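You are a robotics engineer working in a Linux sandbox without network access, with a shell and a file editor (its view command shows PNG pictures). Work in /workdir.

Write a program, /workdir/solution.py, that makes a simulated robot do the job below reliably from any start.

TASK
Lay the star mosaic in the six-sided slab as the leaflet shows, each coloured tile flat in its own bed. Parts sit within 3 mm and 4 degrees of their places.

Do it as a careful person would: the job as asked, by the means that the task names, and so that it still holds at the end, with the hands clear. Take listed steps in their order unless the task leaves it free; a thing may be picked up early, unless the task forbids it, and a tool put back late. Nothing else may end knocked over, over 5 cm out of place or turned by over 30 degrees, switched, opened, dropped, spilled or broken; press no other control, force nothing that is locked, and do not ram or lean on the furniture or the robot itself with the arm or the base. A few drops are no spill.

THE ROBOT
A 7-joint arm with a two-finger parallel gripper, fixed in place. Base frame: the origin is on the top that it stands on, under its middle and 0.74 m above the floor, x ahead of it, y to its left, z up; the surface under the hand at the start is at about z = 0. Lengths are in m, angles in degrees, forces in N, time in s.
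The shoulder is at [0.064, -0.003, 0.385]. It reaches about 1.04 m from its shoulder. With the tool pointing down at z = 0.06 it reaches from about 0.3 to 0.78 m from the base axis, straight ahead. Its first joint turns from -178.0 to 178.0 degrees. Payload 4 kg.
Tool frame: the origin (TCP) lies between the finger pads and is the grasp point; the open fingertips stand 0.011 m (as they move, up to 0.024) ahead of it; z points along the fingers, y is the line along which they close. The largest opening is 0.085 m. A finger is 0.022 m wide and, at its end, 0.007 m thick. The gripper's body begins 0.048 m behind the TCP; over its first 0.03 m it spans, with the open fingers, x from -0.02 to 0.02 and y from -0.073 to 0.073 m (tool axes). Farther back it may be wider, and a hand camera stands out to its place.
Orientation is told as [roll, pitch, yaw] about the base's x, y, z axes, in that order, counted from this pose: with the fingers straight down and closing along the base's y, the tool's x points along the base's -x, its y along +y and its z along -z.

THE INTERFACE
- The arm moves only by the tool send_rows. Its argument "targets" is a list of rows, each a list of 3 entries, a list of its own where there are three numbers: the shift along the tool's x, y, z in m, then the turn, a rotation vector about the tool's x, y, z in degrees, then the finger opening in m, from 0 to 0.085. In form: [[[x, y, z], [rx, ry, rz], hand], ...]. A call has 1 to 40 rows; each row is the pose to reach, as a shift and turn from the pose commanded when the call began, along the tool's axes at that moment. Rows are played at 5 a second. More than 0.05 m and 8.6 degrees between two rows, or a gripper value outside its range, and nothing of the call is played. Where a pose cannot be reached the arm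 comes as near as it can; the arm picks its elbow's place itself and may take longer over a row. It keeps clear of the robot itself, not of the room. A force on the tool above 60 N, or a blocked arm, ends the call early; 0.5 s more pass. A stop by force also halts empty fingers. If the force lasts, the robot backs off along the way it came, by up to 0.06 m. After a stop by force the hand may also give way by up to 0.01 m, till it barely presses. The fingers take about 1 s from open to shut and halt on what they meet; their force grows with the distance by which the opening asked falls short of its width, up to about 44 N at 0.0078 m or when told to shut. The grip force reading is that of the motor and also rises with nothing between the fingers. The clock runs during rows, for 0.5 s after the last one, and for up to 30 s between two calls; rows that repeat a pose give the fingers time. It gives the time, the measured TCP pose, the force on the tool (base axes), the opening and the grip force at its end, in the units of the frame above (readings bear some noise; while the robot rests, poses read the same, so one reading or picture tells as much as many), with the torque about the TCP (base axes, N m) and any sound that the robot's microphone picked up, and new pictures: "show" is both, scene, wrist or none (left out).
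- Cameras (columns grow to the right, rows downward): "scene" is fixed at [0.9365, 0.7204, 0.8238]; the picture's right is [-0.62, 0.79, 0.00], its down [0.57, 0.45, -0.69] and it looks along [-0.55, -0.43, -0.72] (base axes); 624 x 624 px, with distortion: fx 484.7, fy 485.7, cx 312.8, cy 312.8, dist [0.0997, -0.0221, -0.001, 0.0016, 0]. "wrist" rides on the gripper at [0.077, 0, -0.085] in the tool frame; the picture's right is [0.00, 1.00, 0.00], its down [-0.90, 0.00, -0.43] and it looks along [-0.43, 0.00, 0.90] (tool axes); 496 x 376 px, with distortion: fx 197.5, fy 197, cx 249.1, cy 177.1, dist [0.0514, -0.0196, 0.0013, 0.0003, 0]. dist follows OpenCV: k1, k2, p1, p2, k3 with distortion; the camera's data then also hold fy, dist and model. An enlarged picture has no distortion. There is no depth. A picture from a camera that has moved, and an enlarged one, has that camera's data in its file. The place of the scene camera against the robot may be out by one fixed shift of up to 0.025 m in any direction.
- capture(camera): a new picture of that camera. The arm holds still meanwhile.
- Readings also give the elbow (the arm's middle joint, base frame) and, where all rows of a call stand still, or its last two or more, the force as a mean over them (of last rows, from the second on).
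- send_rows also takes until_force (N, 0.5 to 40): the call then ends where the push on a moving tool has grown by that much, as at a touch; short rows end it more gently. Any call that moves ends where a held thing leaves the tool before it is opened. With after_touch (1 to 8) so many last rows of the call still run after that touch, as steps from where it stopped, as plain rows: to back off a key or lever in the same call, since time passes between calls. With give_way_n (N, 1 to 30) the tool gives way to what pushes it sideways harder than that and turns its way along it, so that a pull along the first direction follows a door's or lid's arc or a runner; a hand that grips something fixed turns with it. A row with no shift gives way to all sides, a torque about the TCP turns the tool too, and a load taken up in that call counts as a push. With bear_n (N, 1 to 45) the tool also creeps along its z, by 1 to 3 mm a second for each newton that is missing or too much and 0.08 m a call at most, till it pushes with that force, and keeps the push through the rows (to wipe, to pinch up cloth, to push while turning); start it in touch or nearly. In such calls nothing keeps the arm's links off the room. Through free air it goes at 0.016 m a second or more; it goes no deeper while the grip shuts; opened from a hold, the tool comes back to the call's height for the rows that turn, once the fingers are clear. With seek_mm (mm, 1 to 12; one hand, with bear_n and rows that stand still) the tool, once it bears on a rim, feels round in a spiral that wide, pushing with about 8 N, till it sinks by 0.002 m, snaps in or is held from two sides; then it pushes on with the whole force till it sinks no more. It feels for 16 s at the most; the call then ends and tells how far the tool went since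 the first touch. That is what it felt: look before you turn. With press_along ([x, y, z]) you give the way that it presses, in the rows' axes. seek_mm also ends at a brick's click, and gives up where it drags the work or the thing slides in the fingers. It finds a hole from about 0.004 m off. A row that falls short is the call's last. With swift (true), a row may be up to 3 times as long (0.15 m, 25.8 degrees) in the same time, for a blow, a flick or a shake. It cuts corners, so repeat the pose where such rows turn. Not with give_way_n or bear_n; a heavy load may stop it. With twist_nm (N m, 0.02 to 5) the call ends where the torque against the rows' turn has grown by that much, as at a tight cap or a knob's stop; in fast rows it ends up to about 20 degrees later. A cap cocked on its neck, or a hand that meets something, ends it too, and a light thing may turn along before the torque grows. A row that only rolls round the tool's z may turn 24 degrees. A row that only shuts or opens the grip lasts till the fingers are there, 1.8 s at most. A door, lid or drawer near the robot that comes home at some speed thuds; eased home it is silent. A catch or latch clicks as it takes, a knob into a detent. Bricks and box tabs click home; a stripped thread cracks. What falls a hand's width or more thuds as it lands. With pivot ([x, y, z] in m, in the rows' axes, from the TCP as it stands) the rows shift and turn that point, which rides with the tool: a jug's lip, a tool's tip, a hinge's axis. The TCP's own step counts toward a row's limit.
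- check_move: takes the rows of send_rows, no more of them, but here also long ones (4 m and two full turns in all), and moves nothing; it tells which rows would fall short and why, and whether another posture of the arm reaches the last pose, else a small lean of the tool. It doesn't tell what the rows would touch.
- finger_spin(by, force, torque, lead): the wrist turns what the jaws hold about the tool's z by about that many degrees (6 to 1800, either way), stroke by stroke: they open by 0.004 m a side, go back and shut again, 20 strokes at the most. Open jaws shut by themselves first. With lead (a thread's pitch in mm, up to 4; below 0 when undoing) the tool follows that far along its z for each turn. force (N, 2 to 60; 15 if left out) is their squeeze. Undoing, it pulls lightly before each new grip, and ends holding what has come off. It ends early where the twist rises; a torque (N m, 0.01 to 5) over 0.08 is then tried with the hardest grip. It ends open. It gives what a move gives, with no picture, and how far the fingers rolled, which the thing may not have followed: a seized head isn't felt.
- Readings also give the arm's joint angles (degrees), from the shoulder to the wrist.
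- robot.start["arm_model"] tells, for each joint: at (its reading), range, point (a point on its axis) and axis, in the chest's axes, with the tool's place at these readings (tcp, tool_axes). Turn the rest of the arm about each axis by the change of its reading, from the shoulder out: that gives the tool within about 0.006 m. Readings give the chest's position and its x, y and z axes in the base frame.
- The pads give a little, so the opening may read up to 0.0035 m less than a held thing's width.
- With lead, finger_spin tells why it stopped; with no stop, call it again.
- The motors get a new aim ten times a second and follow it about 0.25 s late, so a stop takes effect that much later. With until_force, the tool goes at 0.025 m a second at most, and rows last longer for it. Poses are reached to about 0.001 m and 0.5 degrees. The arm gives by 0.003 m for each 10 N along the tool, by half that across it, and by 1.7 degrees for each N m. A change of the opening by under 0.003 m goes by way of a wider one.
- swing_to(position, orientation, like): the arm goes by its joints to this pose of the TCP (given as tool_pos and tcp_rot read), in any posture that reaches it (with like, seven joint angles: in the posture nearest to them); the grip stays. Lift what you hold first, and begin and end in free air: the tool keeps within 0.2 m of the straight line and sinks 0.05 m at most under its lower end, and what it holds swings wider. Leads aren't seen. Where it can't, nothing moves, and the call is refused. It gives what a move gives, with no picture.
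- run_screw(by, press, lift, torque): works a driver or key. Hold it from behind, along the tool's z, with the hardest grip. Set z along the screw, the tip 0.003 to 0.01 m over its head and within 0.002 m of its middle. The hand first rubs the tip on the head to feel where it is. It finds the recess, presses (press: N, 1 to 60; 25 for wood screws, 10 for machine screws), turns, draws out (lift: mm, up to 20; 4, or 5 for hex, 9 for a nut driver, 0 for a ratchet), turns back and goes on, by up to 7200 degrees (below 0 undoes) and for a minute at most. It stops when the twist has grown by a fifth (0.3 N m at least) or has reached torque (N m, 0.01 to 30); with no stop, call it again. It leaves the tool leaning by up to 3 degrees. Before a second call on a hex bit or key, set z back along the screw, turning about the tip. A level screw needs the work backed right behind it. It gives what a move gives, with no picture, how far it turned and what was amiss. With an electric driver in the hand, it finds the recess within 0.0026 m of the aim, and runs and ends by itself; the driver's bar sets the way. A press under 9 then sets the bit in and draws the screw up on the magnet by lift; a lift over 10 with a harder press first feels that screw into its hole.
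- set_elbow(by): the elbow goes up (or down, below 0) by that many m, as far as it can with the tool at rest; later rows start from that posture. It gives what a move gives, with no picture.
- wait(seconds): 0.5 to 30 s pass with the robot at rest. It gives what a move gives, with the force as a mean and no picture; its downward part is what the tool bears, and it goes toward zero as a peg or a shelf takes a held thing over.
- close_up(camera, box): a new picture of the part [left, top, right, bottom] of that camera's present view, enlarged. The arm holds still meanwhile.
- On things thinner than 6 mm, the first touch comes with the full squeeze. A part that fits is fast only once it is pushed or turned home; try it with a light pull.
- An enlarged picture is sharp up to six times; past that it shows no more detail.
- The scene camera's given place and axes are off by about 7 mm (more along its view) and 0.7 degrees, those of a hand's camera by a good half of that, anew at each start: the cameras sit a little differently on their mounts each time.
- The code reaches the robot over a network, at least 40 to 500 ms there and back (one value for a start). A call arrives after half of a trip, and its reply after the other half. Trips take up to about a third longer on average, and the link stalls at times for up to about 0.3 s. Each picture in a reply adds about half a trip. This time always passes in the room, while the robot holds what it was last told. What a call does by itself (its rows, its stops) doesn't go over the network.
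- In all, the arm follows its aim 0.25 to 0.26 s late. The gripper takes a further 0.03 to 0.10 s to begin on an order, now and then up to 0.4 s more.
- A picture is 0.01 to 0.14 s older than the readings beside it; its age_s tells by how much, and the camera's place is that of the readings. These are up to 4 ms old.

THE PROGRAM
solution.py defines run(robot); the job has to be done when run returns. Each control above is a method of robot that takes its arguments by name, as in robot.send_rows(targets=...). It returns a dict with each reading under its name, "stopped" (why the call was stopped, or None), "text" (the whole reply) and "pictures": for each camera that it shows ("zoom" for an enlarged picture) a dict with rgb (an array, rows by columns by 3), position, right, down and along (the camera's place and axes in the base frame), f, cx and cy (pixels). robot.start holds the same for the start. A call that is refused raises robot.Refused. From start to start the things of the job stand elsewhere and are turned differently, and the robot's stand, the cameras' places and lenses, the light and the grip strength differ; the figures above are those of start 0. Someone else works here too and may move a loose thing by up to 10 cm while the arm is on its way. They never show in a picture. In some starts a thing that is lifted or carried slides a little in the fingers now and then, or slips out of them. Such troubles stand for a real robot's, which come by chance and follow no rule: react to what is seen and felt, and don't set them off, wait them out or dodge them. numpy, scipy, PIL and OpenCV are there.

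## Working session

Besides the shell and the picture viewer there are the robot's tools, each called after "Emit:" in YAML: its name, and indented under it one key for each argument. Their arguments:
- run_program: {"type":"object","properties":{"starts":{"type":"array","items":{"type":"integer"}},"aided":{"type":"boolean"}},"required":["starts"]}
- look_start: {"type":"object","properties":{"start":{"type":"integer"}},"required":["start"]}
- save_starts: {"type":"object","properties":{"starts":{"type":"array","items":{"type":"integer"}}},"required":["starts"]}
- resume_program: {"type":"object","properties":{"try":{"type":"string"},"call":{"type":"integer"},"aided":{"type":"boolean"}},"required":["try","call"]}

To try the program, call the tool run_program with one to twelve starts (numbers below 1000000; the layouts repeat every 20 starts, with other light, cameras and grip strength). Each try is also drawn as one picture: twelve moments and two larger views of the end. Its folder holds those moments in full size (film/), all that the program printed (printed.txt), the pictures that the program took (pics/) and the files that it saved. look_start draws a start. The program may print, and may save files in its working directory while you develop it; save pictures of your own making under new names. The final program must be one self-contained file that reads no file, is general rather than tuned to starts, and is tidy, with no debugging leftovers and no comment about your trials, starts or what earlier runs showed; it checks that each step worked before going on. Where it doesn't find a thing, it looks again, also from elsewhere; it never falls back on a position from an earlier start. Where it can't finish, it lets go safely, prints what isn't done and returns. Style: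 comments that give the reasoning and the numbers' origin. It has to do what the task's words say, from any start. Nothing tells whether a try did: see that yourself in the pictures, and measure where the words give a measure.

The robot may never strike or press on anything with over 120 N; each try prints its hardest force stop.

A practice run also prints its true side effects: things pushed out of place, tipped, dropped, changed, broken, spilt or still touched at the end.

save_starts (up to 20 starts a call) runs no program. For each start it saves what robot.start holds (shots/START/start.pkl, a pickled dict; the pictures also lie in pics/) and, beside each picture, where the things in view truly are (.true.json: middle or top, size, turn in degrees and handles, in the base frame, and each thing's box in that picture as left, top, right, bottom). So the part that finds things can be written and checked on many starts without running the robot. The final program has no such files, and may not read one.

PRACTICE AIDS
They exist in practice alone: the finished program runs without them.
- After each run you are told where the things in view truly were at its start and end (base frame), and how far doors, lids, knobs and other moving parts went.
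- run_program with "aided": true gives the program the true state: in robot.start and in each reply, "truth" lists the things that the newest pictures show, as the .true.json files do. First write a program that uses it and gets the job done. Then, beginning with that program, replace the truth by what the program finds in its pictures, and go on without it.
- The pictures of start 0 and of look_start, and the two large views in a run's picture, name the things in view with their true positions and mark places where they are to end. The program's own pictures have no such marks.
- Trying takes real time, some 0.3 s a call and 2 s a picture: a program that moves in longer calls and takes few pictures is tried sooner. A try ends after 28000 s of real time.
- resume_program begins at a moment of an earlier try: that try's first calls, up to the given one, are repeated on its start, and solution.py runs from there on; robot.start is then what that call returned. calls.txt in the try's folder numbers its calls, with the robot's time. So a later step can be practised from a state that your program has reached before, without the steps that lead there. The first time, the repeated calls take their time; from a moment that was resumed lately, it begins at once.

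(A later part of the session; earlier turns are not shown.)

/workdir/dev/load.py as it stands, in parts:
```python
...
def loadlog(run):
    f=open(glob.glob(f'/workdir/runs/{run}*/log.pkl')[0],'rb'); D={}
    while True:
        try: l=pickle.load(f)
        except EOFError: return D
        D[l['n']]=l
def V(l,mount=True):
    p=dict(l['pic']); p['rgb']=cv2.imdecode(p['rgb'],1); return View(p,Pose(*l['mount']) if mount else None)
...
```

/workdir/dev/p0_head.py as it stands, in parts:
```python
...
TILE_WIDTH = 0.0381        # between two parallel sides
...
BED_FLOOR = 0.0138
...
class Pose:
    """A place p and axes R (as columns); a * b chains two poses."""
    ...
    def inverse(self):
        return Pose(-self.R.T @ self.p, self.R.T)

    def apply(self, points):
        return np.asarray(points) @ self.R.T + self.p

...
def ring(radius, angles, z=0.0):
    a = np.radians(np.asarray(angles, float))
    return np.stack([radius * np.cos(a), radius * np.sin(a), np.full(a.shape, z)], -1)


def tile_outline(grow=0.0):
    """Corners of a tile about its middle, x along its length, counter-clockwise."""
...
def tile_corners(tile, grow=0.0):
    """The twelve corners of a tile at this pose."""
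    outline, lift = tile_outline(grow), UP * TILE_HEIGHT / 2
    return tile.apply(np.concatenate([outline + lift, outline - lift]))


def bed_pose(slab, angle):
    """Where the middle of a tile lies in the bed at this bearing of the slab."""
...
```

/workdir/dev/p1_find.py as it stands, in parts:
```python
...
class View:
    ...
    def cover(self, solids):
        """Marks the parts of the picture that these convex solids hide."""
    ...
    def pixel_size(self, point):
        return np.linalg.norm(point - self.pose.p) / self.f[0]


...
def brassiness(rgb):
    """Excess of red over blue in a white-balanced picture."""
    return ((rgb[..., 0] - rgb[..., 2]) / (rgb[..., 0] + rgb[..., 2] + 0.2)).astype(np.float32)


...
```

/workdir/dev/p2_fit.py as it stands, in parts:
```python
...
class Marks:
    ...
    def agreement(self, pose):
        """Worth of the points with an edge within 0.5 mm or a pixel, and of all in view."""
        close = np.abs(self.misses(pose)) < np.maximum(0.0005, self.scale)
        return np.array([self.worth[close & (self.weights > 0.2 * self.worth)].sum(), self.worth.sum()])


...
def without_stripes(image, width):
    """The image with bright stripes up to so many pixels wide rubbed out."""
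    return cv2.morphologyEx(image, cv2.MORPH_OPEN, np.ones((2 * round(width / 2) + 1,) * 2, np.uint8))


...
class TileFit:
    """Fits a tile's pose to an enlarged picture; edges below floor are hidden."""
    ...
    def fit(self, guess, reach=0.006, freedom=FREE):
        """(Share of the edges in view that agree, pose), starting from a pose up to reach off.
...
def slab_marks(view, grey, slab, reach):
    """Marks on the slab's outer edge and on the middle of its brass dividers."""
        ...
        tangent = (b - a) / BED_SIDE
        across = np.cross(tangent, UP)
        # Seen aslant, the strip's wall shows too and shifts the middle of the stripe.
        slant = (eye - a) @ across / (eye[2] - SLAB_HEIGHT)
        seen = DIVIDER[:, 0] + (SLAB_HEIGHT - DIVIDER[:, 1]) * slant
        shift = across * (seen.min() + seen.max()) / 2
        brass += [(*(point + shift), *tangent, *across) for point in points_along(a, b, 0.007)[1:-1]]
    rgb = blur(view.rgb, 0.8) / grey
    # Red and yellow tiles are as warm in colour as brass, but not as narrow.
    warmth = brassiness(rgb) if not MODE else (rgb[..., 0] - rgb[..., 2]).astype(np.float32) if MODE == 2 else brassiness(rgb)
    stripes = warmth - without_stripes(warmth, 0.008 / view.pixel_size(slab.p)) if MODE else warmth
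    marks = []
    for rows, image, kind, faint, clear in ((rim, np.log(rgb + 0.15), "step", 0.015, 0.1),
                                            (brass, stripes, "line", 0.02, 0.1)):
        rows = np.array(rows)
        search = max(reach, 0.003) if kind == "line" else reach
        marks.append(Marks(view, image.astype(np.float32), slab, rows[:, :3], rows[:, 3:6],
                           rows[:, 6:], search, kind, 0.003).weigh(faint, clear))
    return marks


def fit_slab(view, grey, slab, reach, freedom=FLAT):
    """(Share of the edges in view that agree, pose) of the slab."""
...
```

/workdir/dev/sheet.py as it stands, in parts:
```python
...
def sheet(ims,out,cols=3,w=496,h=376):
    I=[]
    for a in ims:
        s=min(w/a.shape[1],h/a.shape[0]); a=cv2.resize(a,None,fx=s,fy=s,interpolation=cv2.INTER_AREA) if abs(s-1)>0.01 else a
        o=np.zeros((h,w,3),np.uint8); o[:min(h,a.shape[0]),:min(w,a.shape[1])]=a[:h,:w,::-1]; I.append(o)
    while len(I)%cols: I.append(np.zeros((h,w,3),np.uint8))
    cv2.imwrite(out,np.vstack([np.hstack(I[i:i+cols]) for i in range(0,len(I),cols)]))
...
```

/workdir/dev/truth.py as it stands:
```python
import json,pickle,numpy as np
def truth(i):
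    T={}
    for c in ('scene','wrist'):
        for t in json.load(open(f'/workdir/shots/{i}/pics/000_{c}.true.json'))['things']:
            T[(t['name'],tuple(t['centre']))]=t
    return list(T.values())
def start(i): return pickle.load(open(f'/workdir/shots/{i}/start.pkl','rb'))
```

```bash
cd /workdir && python - <<'E'
p='dev/p2_fit.py'; s=open(p).read()
a=s.index('    # Red and yellow tiles are as warm in colour'); b=s.index('    marks = []\n    for rows, image')
s=s[:a]+'''    stripes = brassiness(rgb)
    if MODE:
        stripes = (rgb[..., 0] - rgb[..., 2]).astype(np.float32)
        stripes = stripes - without_stripes(stripes, MODE / view.pixel_size(slab.p))
'''+s[b:]
open(p,'w').write(s)
E
cat > dev/t_seat.py <<'E'
exec(open('/workdir/dev/load.py').read())
import re
run=sys.argv[1]; D=loadlog(run); txt=open(glob.glob(f'/workdir/runs/{run}*/out.txt')[0]).read()
for MODE,cov in ((0,1),(0.002,0),(0.003,0),(0.003,1),(0.004,0)):
  ims=[]; R=[]
  for m in re.finditer(r'seated (\w+) (\d+) @.*?#(\d+)',txt,re.S):
    col,ang,n=m[1],int(m[2]),int(m[3]); l=D[n]; v=V(l); slab=Pose(*l['slab'])
    if cov: v.cover([tile_corners(bed_pose(slab,a),0) for a in l['laid'] if a!=ang])
    q2,s2=fit_slab(v,l['grey'],slab,0.003,[3,3,1e-3,1e-3,1e-3,0.3]); bed=bed_pose(s2,ang)
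    f=TileFit(V(l),col,l['grey'],floor=BED_FLOOR+0.007)
    q,tile=f.fit(bed,0.0015,[9,9,1,1e-3,1e-3,9])
    def jut(b): return 1000*(np.abs((b.inverse()*tile).apply(tile_outline())@ring(1.0,(60,120)).T).max()-TILE_WIDTH/2)
    mk=slab_marks(v,l['grey'],s2,0.001); ag=sum(k.agreement(s2) for k in mk)
    R.append((q,ag[0]/ag[1],jut(bed),tile.p[2]*1000,ag[0]))
  R=np.array(R); print(MODE,cov,'q',np.sort(R[:,0])[:5].round(2),'slab',R[:,1].mean().round(2),R[:,1].min().round(2),R[:,4].min(),'jut',np.sort(R[:,2])[-8:].round(1),R[:,2].mean().round(2),'z',R[:,3].min().round(1),R[:,3].max().round(1))
E
python dev/t_seat.py 007_start1
```

```text
0 1 q [0.63 0.66 0.68 0.71 0.87] slab 0.58 0.29 10.0 jut [1.1 1.1 1.1 1.1 1.1 1.2 1.5 1.5] 0.78 z 19.4 22.1
0.002 0 q [0.87 0.89 0.92 0.92 0.92] slab 0.59 0.28 14.0 jut [1.3 1.3 1.3 1.4 1.5 1.5 1.6 1.6] 0.83 z 19.5 22.2
0.003 0 q [0.87 0.89 0.92 0.92 0.92] slab 0.6 0.36 18.0 jut [1.3 1.3 1.3 1.4 1.4 1.5 1.5 1.6] 0.82 z 19.5 22.2
0.003 1 q [0.87 0.89 0.89 0.92 0.92] slab 0.77 0.49 18.0 jut [1.3 1.3 1.3 1.4 1.4 1.5 1.5 1.6] 0.83 z 19.5 22.2
0.004 0 q [0.87 0.89 0.92 0.92 0.92] slab 0.61 0.45 22.0 jut [1.3 1.3 1.3 1.4 1.4 1.5 1.5 1.6] 0.81 z 19.5 22.2
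```

```bash
cd /workdir && for x in 102:35 104:30 113:17; do s=${x%:*}; n=${x#*:}; grep -B5 -A3 "^TOP .* $n " runs/010_start$s/out.txt | grep -v "^go\|ELBOW" | cut -c1-170; done; cat > /tmp/a.py <<'E'
exec(open('/workdir/dev/load.py').read())
ims=[]
for run,n in (('010_start102',35),('010_start104',30),('010_start113',17)):
    D=loadlog(run); ims+=[V(D[k]).rgb.astype(np.uint8) for k in (n-1,n,n+1)]
sheet(ims,'/workdir/view/a.png',3,496,376)
E
python /tmp/a.py
```

```text
= -> None 
note_tiles -> (y1.05(520,-110)) #34 n=1
#### yellow 1
TOP yellow 35 [err [ -3.4   3.3 -10. ] y-3.0 tilt90 yellow]
NEAR yellow 36
best -> (0.258,<519.1 -110.3 7.0 y169.3 t0.0>) #36 [err [ -3.9   2.7 -12. ] y-3.7 tilt90 yellow]
note_tiles -> (r1.14(147,-333)) #29 n=1
#### red 1
TOP red 30 [err [ -0.2  -5.1 -10. ] y-1.0 tilt90 red ti]
NEAR red 31
best -> (0.331,<144.2 -332.1 7.0 y88.5 t0.0>) #31 [err [ -2.8  -4.1 -12. ] y-2.5 tilt90 red ti]
note_tiles -> (b1.46(248,-265),w1.01(322,-299)) #16 n=2
#### white 1
TOP white 17 [err [ -8.8   7.1 -10. ] y11.0 tilt90 white ]
NEAR white 18
best -> (0.316,<315.4 -300.0 7.0 y153.7 t0.0>) #18 [err [-15.6   6.  -12. ] y14.7 tilt90 white ]
```

View /workdir/view/a.png

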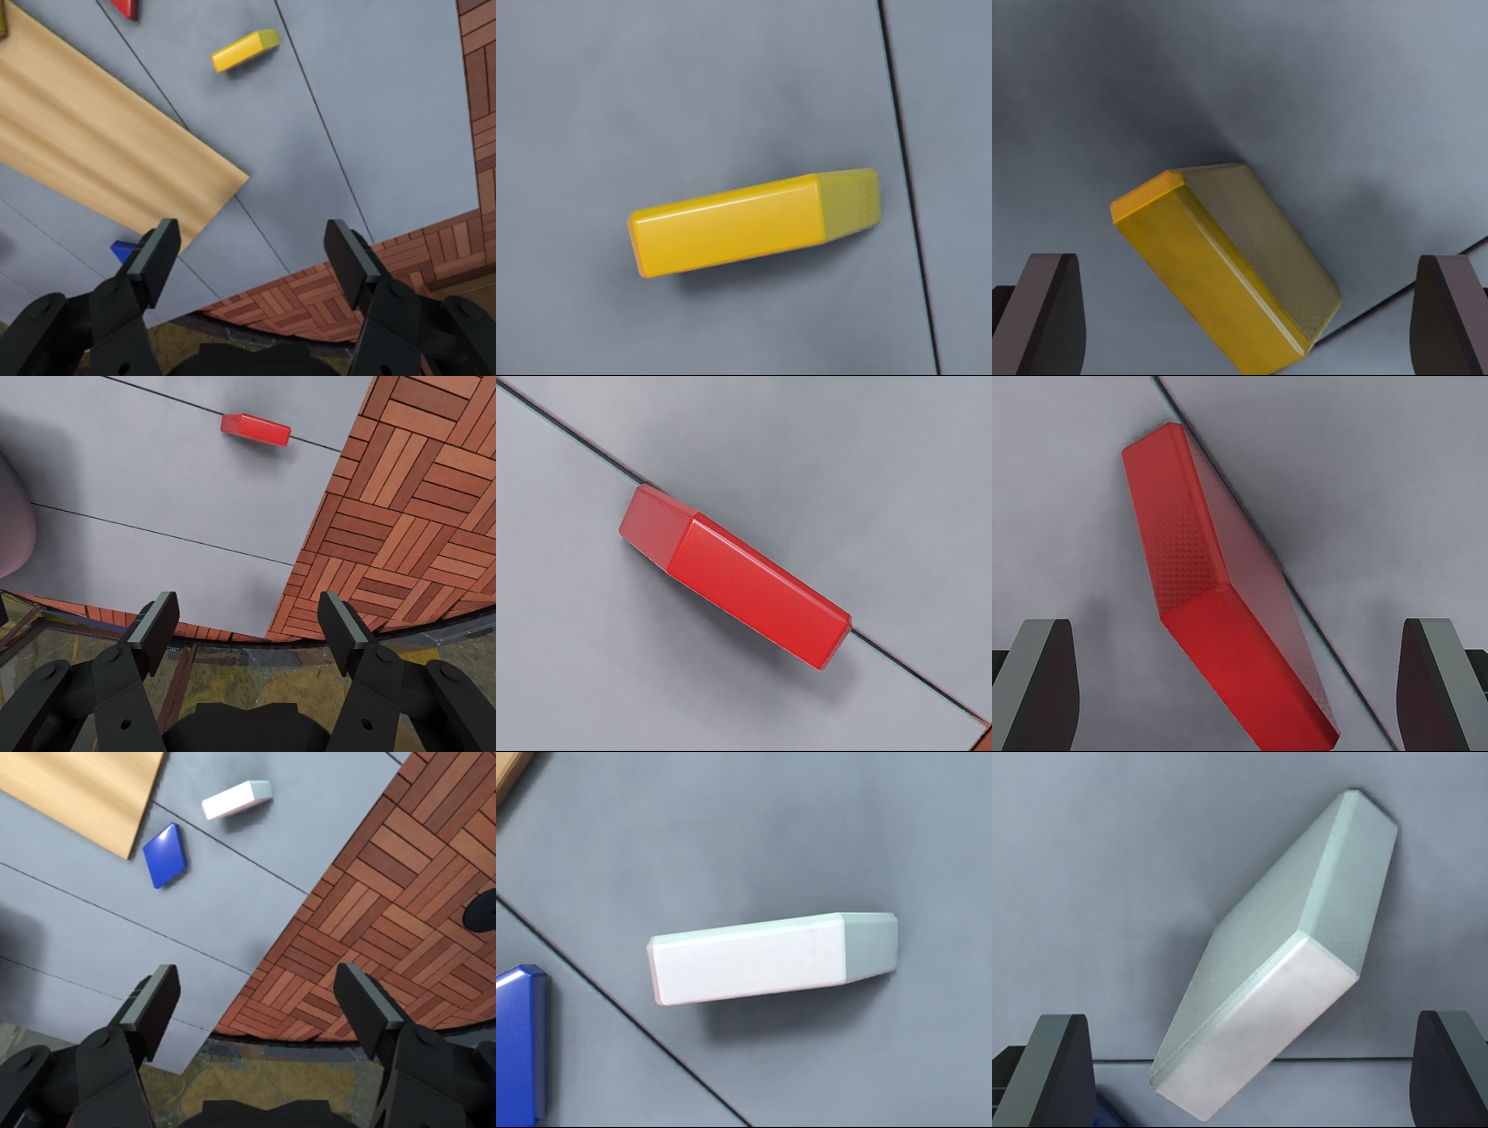

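```bash
cd /workdir && for s in 105 109 113; do echo == $s; grep -B14 "^= -> False" runs/010_start$s/out.txt | tail -15 | grep -v "ELBOW" | cut -c1-170; done; grep -h -A1 "STOPPED\|CHECK\|NOTE" runs/010_start*/out.txt | grep -v "changed by as much\|^--" | cut -c1-130 | sort | uniq -c | sort -rn | head -50
```

```text
== 105
#### blue 1
go -> True [-26.4, 0.41, 0.09, -284.05, 0.0, 0.0] j[-36, 44, -13, 114, 24, 23, -126] sunk0.00
TOP blue 31 [err [ 2.8 -2.  -6. ] y1.0 tilt180 blue t]
go -> True [-36.97, 0.4, 0.06, -253.03, 0.0, 0.0] j[-48, 49, -15, 116, 36, 20, -108] sunk0.01
NEAR blue 32
best -> (0.089,<379.2 -237.8 7.0 y102.9 t0.0>) #32 [err [59.2 55.2 -8. ] y17.9 tilt180 blue t]
go -> True [-37.4, 0.43, 0.05, -189.66, 7.55, 44.36] j[-55, 85, -42, 53, 31, 98, -26] sunk0.05
SIDE blue 33
go -> True [-32.63, 0.39, 0.05, -74.42, -43.35, -12.09] j[-5, 63, -6, 114, 73, 52, 2] sunk0.00
SIDE blue 34
close_on <379.2 -237.8 7.0 y102.9 t0.0> (<381.5 -230.1 26.7 y72.9 t45.0>,60,False) @212
    STOPPED stopped in row 8: the force on the tool changed by as much as was aske [-0.3, 1.5, 0.4]
  feel -> False err [1.6 3.2 2.8] F[-0.3, 1.5, 0.4]
= -> False 
== 109
END [err [-1.7 -0.5  2. ] y-2.0 tilt0 white ]
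go -> True [-22.98, 0.37, 0.15, -69.52, 0.0, 0.0] j[-8, 34, 22, 120, -25, 30, 135] sunk0.01
note_tiles -> (t1.39(406,-66),r1.23(408,-260),b1.02(206,-178)) #23 n=3
#### teal 0
go -> True [-21.53, 0.39, 0.09, -58.46, 0.0, 0.0] j[-13, 43, 12, 118, -24, 21, 145] sunk0.00
TOP teal 24 [err [-2.7 -0.5 -6. ] y-4.0 tilt0 teal t]
go -> True [-10.71, 0.35, 0.06, -39.29, 0.0, 0.0] j[-8, 46, 3, 125, -12, 9, 152] sunk0.00
NEAR teal 25
best -> (0.044,<407.9 -65.9 7.0 y160.4 t0.0>) #25 [err [ 23.9 -96.9  -8. ] y-17.6 tilt0 teal t]
go -> True [-13.52, 0.38, 0.05, -216.11, 26.52, 36.35] j[-6, 76, 41, 78, -48, 92, 12] sunk0.05
SIDE teal 26
close_on <407.9 -65.9 7.0 y160.4 t0.0> (<413.1 -72.0 26.7 y-49.6 t45.0>,60,False) @138
    STOPPED stopped in row 8: the force on the tool changed by as much as was aske [0.3, 0.1, 1.8]
  feel -> False err [ 1.8 -2.7  2.8] F[0.3, 0.1, 1.8]
= -> False 
== 113
#### blue 0
go -> True [-66.84, 0.33, 0.09, -80.85, 0.0, 0.0] j[-52, 40, 22, 129, -50, 19, 149] sunk0.01
TOP blue 38 [err [-1.1 -0.5  2. ] y-4.0 tilt0 blue t]
go -> True [-54.4, 0.32, 0.06, -95.6, 0.0, 0.0] j[-46, 46, 11, 131, -59, 8, 143] sunk0.00
NEAR blue 39
best -> (0.993,<248.5 -262.7 7.0 y5.0 t0.0>) #39 [err [-0.5 -0.7 -0. ] y1.0 tilt0 blue t]
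go -> True [-49.18, 0.32, 0.05, -95.78, -44.77, 4.53] j[20, 80, 56, 112, -35, 42, 85] sunk0.12
SIDE blue 40
go -> True [-51.98, 0.35, 0.05, -152.97, -20.45, 40.08] j[-33, 69, 16, 81, -1, 74, 20] sunk0.01
SIDE blue 41
close_on <248.5 -262.7 7.0 y5.0 t0.0> (<255.7 -266.0 26.7 y-25.0 t45.0>,60,False) @198
  feel -> True err [-0.   0.6  0.2] F[-0.3, -0.2, 0.4]
  grip 0.000 -> None 0.0384
= -> False 
      2   CHECK would fall short: row 1, 2, 3, 5, 6, 7, 8, 9, 10, 11, 12 (row 1: joint 7 at its end (1 is at the shoulder); short by 0.02 
      2   CHECK would fall short: row 1, 2, 3, 4, 5, 6, 7 (row 1: joint 7 at its end (1 is at the shoulder); short by 0.02 m and 1.0 degre
      2   CHECK would fall short: row 1, 2, 3 (row 1: joint 7 at its end (1 is at the shoulder); short by 0.015 m and 8.0 degrees; another
      1 go -> False [21.28, 0.4, 0.33, -255.88, 0.0, 0.0] j[64, 74, 124, 104, 116, -118, -176] sunk0.29
      1 go -> False [-32.32, 0.51, 0.06, -247.68, 0.0, 0.0] j[-6, 50, 34, 108, 133, -36, -174] sunk0.03
      1 go -> False [-25.22, 0.51, 0.05, -271.07, 44.99, -0.84] j[25, 78, 44, 74, 174, -59, -115] sunk0.06
      1 go -> False [-24.6, 0.48, 0.08, -247.72, 0.0, 0.0] j[24, 78, 91, 116, 93, -81, -175] sunk0.25
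      1 go -> False [-24.4, 0.48, 0.08, -251.64, 0.0, 0.0] j[24, 78, 91, 116, 93, -81, -175] sunk0.25
      1 go -> False [-24.08, 0.51, 0.08, -278.24, 0.0, 0.0] j[24, 78, 91, 116, 93, -81, -175] sunk0.25
      1 go -> False [-24.02, 0.48, 0.14, -246.11, 0.0, 0.0] j[39, 94, 59, 100, 175, -22, 73] sunk0.15
      1   go -> False [-35.39, 0.52, 0.06, -114.61, 59.1, -27.07] j[-27, 89, 50, 33, 142, -112, -157] sunk0.03
      1   feel -> False err [1.6 3.2 2.8] F[-0.3, 1.5, 0.4]
      1   feel -> False err [1.3 0.4 8.8] F[1.6, -0.3, 1.1]
      1   feel -> False err [1.3 0.3 5. ] F[0.3, 0.4, 0.8]
      1   feel -> False err [0.9 0.2 4.6] F[-0.4, 0.2, 0.8]
      1   feel -> False err [0.3 0.3 3.3] F[-0.4, 0.4, 0.0]
      1   feel -> False err [0.2 1.3 3.5] F[0.2, 0.2, 0.5]
      1   feel -> False err [0.1 1.7 5.6] F[0.9, 0.5, 0.2]
      1   feel -> False err [-1.4  1.3  1.6] F[-0.1, 0.0, 1.3]
      1   feel -> False err [-1.2  0.   2.6] F[-0.9, 0.8, 0.3]
      1   feel -> False err [-1.  -0.1  4.1] F[-0.9, -0.6, 0.7]
      1   feel -> False err [-0.9 -0.4  6.9] F[-0.1, -0.2, -0.3]
      1   feel -> False err [-0.7 -2.3  3.8] F[0.5, 0.8, 1.1]
      1   feel -> False err [-0.7  0.1  3.2] F[0.3, 0.1, 1.0]
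      1   feel -> False err [-0.6  1.3  5.2] F[-0.1, -0.6, 0.7]
      1   feel -> False err [-0.4 -1.6  3.2] F[0.2, 1.1, 0.3]
      1   feel -> False err [-0.3  0.4  4.8] F[-0.1, 0.2, 0.3]
      1   feel -> False err [-0.1 -0.2  4.4] F[0.8, 0.0, -0.2]
      1   feel -> False err [-0.1  0.3  3. ] F[0.4, 0.2, 0.5]
      1   feel -> False err [ 1.9 -0.5  2.9] F[0.3, 1.0, 1.4]
      1   feel -> False err [ 1.8 -2.7  2.8] F[0.3, 0.1, 1.8]
      1   feel -> False err [ 0.9 -0.7  3.6] F[0.2, 0.0, 0.0]
      1   feel -> False err [ 0.8 -0.4  2.8] F[-0.4, 0.2, 1.1]
      1   feel -> False err [ 0.3 -0.   2.4] F[-0.2, -0.8, 1.1]
      1   feel -> False err [ 0.2 -0.   3.4] F[0.6, -0.6, 1.0]
      1   feel -> False err [ 0.1 -0.5  4. ] F[0.2, -0.1, 0.8]
      1   NOTE out of reach, approached as far as the arm can: row 8 (row 8: joint 6, 7 at its end (1 is at the shoulder); short by 0.007 
      1   CHECK would fall short: row 9, 10, 11, 12, 13, 14, 15, 16, 17, 18 (row 9: joint 6, 7 at its end (1 is at the shoulder); short by
      1   CHECK would fall short: row 7, 8, 9, 10, 11, 12, 13 (row 7: joint 7 at its end (1 is at the shoulder); short by 0.015 m and 7.0 
      1   CHECK would fall short: row 5, 6, 7, 8, 9 (row 5: joint 7 at its end (1 is at the shoulder); short by 0.014 m and 8.0 degrees; a
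      1   CHECK would fall short: row 4, 5, 6 (row 4: joint 7 at its end (1 is at the shoulder); short by 0.014 m and 8.0 degrees; another
      1   CHECK would fall short: row 29, 30, 31, 32, 33, 34, 35, 36, 37, 38, 39 (row 29: joint 6, 7 at its end (1 is at the shoulder); sh
      1   CHECK would fall short: row 28, 29, 30, 31, 32, 33, 34, 35 (row 28: joint 7 at its end (1 is at the shoulder); short by 0.002 m 
      1   CHECK would fall short: row 28, 29, 30 (row 28: joint 6, 7 at its end (1 is at the shoulder); short by 0.032 m and 50.0 degrees;
      1   CHECK would fall short: row 27, 28 (row 27: joint 6, 7 at its end (1 is at the shoulder); short by 0.001 m and 3.0 degrees; anot
      1   CHECK would fall short: row 26, 27, 28, 29, 30, 31 (row 26: joint 7 at its end (1 is at the shoulder); short by 0.002 m and 4.0 
      1   CHECK would fall short: row 26 (row 26: joint 7 at its end (1 is at the shoulder); short by 0.001 m and 35.0 degrees; another po
      1   CHECK would fall short: row 25 (row 25: joint 7 at its end (1 is at the shoulder); short by 0.004 m and 35.0 degrees; another po
      1   CHECK would fall short: row 16, 17, 18, 19, 20, 21, 22, 23 (row 16: joint 6, 7 at its end (1 is at the shoulder); short by 0.002
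      1   CHECK would fall short: row 1, 2, 3, 5, 6, 7, 8, 9, 10, 11, 12, 13, 14, 15 (row 1: joint 7 at its end (1 is at the shoulder); sh
```

```bash
cd /workdir && grep -c "go -> False" runs/010_start*/out.txt; grep -n "j\[.*, -[0-9]*, -*[0-9]*\] sunk" runs/010_start*/out.txt | cut -c1-150 | head -40; grep -n -m1 -B12 -A12 "go -> False" runs/010_start100/out.txt | cut -c1-230; python - <<'E'
import pickle
s=pickle.load(open('/workdir/shots/0/start.pkl','rb'))
print(s['arm_model'])
E
```

```text
runs/010_start100/out.txt:6
runs/010_start102/out.txt:2
runs/010_start104/out.txt:0
runs/010_start105/out.txt:0
runs/010_start109/out.txt:0
runs/010_start110/out.txt:0
runs/010_start113/out.txt:0
runs/010_start114/out.txt:0
runs/010_start100/out.txt:85:  go -> True [9.11, 0.58, 0.06, -129.11, 50.44, -41.0] j[-51, 90, -51, 95, 139, -18, -37] sunk0.12
runs/010_start100/out.txt:90:go -> True [3.05, 0.53, 0.14, -123.18, 0.0, 0.0] j[25, 52, 39, 88, 142, -54, -94] sunk0.03
runs/010_start100/out.txt:94:go -> True [-50.34, 0.42, 0.14, -114.47, 0.0, 0.0] j[-28, 40, 32, 112, 146, -37, -82] sunk0.01
runs/010_start100/out.txt:97:go -> True [-51.18, 0.43, 0.08, -105.42, 0.0, 0.0] j[-35, 47, 24, 111, 143, -30, -72] sunk0.01
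runs/010_start100/out.txt:99:go -> True [-42.2, 0.45, 0.06, -107.8, 0.0, 0.0] j[-28, 52, 22, 106, 143, -29, -75] sunk0.01
runs/010_start100/out.txt:102:go -> True [-38.65, 0.47, 0.05, -112.68, -41.52, 17.35] j[8, 84, 58, 73, 155, -71, -113] sunk0.10
runs/010_start100/out.txt:105:go -> True [-41.4, 0.48, 0.05, -169.93, -7.86, 44.31] j[-27, 90, 51, 32, 141, -112, -158] sunk0.03
runs/010_start100/out.txt:121:  go -> False [-35.39, 0.52, 0.06, -114.61, 59.1, -27.07] j[-27, 89, 50, 33, 142, -112, -157] sunk0.03
runs/010_start100/out.txt:123:  go -> True [-31.32, 0.52, 0.06, -238.68, -55.53, -33.79] j[42, 99, 66, 101, 153, -25, 92] sunk0.19
runs/010_start100/out.txt:133:go -> False [-24.02, 0.48, 0.14, -246.11, 0.0, 0.0] j[39, 94, 59, 100, 175, -22, 73] sunk0.15
runs/010_start100/out.txt:135:go -> True [-23.64, 0.46, 0.14, -246.48, -1.37, -9.91] j[24, 80, 93, 116, 92, -83, -175] sunk0.26
runs/010_start100/out.txt:143:go -> False [-24.4, 0.48, 0.08, -251.64, 0.0, 0.0] j[24, 78, 91, 116, 93, -81, -175] sunk0.25
runs/010_start100/out.txt:149:go -> False [-24.6, 0.48, 0.08, -247.72, 0.0, 0.0] j[24, 78, 91, 116, 93, -81, -175] sunk0.25
runs/010_start100/out.txt:155:go -> False [-24.08, 0.51, 0.08, -278.24, 0.0, 0.0] j[24, 78, 91, 116, 93, -81, -175] sunk0.25
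runs/010_start100/out.txt:157:go -> True [-27.54, 0.45, 0.08, -214.78, 0.0, 0.0] j[16, 81, 85, 108, 96, -82, -151] sunk0.23
runs/010_start100/out.txt:164:go -> False [-32.32, 0.51, 0.06, -247.68, 0.0, 0.0] j[-6, 50, 34, 108, 133, -36, -174] sunk0.03
runs/010_start100/out.txt:165:go -> True [-32.32, 0.51, 0.06, -127.68, 0.0, 0.0] j[-20, 55, 20, 94, 151, -36, -104] sunk0.01
runs/010_start100/out.txt:169:go -> True [-13.1, 0.3, 0.14, -116.76, 0.0, 0.0] j[0, 30, 18, 133, 155, -21, -91] sunk0.00
runs/010_start100/out.txt:172:go -> True [-13.02, 0.4, 0.33, -116.88, 0.0, 0.0] j[12, 18, 34, 103, 169, -63, -104] sunk0.01
runs/010_start102/out.txt:62:go -> True [-1.64, 0.51, 0.05, -321.95, 27.74, -35.44] j[-65, 92, -65, 117, -47, -29, -39] sunk0.21
runs/010_start102/out.txt:72:  go -> True [4.76, 0.54, 0.06, -124.76, 53.4, -37.05] j[-46, 79, -28, 99, 109, -39, -13] sunk0.04
runs/010_start102/out.txt:78:go -> True [-2.89, 0.5, 0.15, -116.96, 0.0, 0.0] j[19, 47, 36, 96, 145, -49, -87] sunk0.03
runs/010_start102/out.txt:81:go -> True [60.94, 0.64, 0.15, -110.55, 0.0, 0.0] j[72, 60, 27, 61, 154, -65, -96] sunk0.01
runs/010_start102/out.txt:84:go -> True [60.24, 0.64, 0.09, -104.09, 0.0, 0.0] j[71, 66, 25, 60, 153, -60, -89] sunk0.01
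runs/010_start102/out.txt:86:go -> True [66.9, 0.66, 0.06, -56.9, 0.0, 0.0] j[76, 71, 25, 52, 153, -61, -44] sunk0.01
runs/010_start102/out.txt:90:go -> True [-4.78, 0.19, 0.13, -36.68, -6.86, 18.79] j[28, 40, 35, 136, 150, -33, -9] sunk0.02
runs/010_start102/out.txt:93:go -> True [-26.35, 0.58, 0.15, -32.27, 0.0, 0.0] j[-8, 55, 37, 77, 144, -59, -8] sunk0.03
runs/010_start102/out.txt:96:go -> True [-26.56, 0.57, 0.09, -27.91, 0.0, 0.0] j[-9, 60, 34, 79, 142, -53, -2] sunk0.03
runs/010_start102/out.txt:98:go -> True [-22.4, 0.51, 0.06, -97.6, 0.0, 0.0] j[4, 61, 44, 96, 124, -48, -54] sunk0.05
runs/010_start102/out.txt:102:go -> True [-18.64, 0.51, 0.05, -97.66, -44.6, 6.0] j[30, 84, 58, 74, 158, -62, -104] sunk0.10
runs/010_start102/out.txt:109:go -> False [-25.22, 0.51, 0.05, -271.07, 44.99, -0.84] j[25, 78, 44, 74, 174, -59, -115] sunk0.06
runs/010_start102/out.txt:111:go -> True [-23.42, 0.48, 0.05, -332.87, 20.52, -40.05] j[-51, 65, -10, 130, 35, -50, -158] sunk0.00
runs/010_start102/out.txt:119:  go -> True [-16.62, 0.47, 0.06, -103.38, 63.24, -15.04] j[-64, 78, -21, 89, 135, -57, -27] sunk0.02
runs/010_start102/out.txt:124:go -> True [-26.28, 0.46, 0.15, -93.5, 0.0, 0.0] j[-12, 41, 22, 103, 158, -40, -74] sunk0.00
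runs/010_start102/out.txt:127:go -> True [-23.03, 0.47, 0.09, -84.12, 0.0, 0.0] j[-11, 49, 19, 102, 153, -34, -61] sunk0.01
runs/010_start102/out.txt:129:go -> True [-13.42, 0.47, 0.06, -26.58, 0.0, 0.0] j[-2, 52, 16, 102, 154, -30, -4] sunk0.01
runs/010_start102/out.txt:132:go -> True [-11.69, 0.5, 0.05, -149.05, -23.14, 38.59] j[11, 91, 59, 36, 144, -107, -141] sunk0.05
runs/010_start102/out.txt:135:go -> True [-15.05, 0.5, 0.05, -205.69, 19.51, 40.55] j[-22, 87, 6, 29, 161, -108, 165] sunk0.00
runs/010_start102/out.txt:142:go -> True [21.63, 0.25, 0.15, -256.17, 0.0, 0.0] j[33, 25, 15, 143, 152, -14, 134] sunk-0.00
runs/010_start102/out.txt:146:go -> False [21.28, 0.4, 0.33, -255.88, 0.0, 0.0] j[64, 74, 124, 104, 116, -118, -176] sunk0.29
109-  feel -> True err [-0.5  0.3 -1. ] F[0.3, 0.4, 0.6]
110-  feel -> True err [ 0.6 -2.  -0. ] F[0.1, 0.1, 0.5]
111-  feel -> True err [-0.8  0.4  0.2] F[-0.3, 0.1, 0.4]
112-  grip 0.000 -> None 0.0382
113-= -> True 
114-HELD yellow 32
115-set_down True @155
116-    ELBOW {'by': 0.032998717957042956} [ -27   89   50   33  142 -112 -157] 2.3000000000000114
117-    CHECK would fall short: row 23, 24, 25, 26, 27, 28, 29, 30, 31, 32 (row 23: joint 5, 7 at its end (1 is at the shoulder); short by 0.003 m and 5.0
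118-    CHECK would fall short: row 25, 26, 27, 28, 29, 30, 31, 32, 33, 34 (row 25: joint 5, 7 at its end (1 is at the shoulder); short by 0.002 m and 27.
119-    CHECK would fall short: row 27, 28, 29, 30, 31, 32, 33, 34, 35, 36 (row 27: joint 5, 7 at its end (1 is at the shoulder); short by 0.003 m and 58.
120-    CHECK would fall short: row 3, 4, 5, 6, 7, 28, 29, 30, 31, 32, 33, 34, 35, 36, 37, 38 (row 3: joint 5, 6 at its end (1 is at the shoulder); short 
121:  go -> False [-35.39, 0.52, 0.06, -114.61, 59.1, -27.07] j[-27, 89, 50, 33, 142, -112, -157] sunk0.03
122-    ELBOW {'by': 0.03285452848804116} [ -27   89   50   33  142 -112 -157] 2.3999999999999773
123-  go -> True [-31.32, 0.52, 0.06, -238.68, -55.53, -33.79] j[42, 99, 66, 101, 153, -25, 92] sunk0.19
124-    STOPPED stopped in row 9: the force on the tool changed by as much as was aske [0.2, 1.1, 0.3]
125-  feel -> False err [-0.4 -1.6  3.2] F[0.2, 1.1, 0.3]
126-  grip 0.068 -> None 0.0684
127-= -> None 
128-  ELBOW {'by': 0.18739534109954276} [ 39  94  59 100 175 -22  73] 1.9000000000000057
129-  CHECK would fall short: row 25 (row 25: joint 7 at its end (1 is at the shoulder); short by 0.004 m and 35.0 degrees; another posture of the arm r
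130-  CHECK would fall short: row 26 (row 26: joint 7 at its end (1 is at the shoulder); short by 0.001 m and 35.0 degrees; another posture of the arm r
131-  CHECK would fall short: row 27, 28 (row 27: joint 6, 7 at its end (1 is at the shoulder); short by 0.001 m and 3.0 degrees; another posture of the
132-  CHECK would fall short: row 28, 29, 30 (row 28: joint 6, 7 at its end (1 is at the shoulder); short by 0.032 m and 50.0 degrees; another posture o
133-go -> False [-24.02, 0.48, 0.14, -246.11, 0.0, 0.0] j[39, 94, 59, 100, 175, -22, 73] sunk0.15
{'at': [50.9, 28.93, 3.87, 79.75, -1.98, 71.38, 133.11], 'range': [[-175.0, 175.0], [-126.0, 126.0], [-175.0, 175.0], [2.0, 145.0], [-175.0, 175.0], [-117.0, 117.0], [-175.0, 175.0]], 'point': [[0.06, 0.0, -0.1283], [0.0642, -0.0034, 0.0], [0.1333, 0.0716, 0.1842], [0.1928, 0.1549, 0.3681], [0.3231, 0.3033, 0.3013], [0.3916, 0.3767, 0.2675], [0.3915, 0.3769, 0.1001]], 'axis': [[0.0, 0.0, 1.0], [-0.7761, 0.6306, 0.0], [-0.3051, -0.3754, -0.8752], [-0.737, 0.6751, -0.0327], [-0.6478, -0.6918, 0.3192], [-0.7299, 0.6835, 0.0001], [0.0, -0.0001, 1.0]], 'slides': [False, False, False, False, False, False, False], 'tcp': [0.3915, 0.3769, -0.042], 'tool_axes': [[-1.0, 0.0001, 0.0], [0.0001, 1.0, 0.0001], [0.0, 0.0001, -1.0]]}
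```

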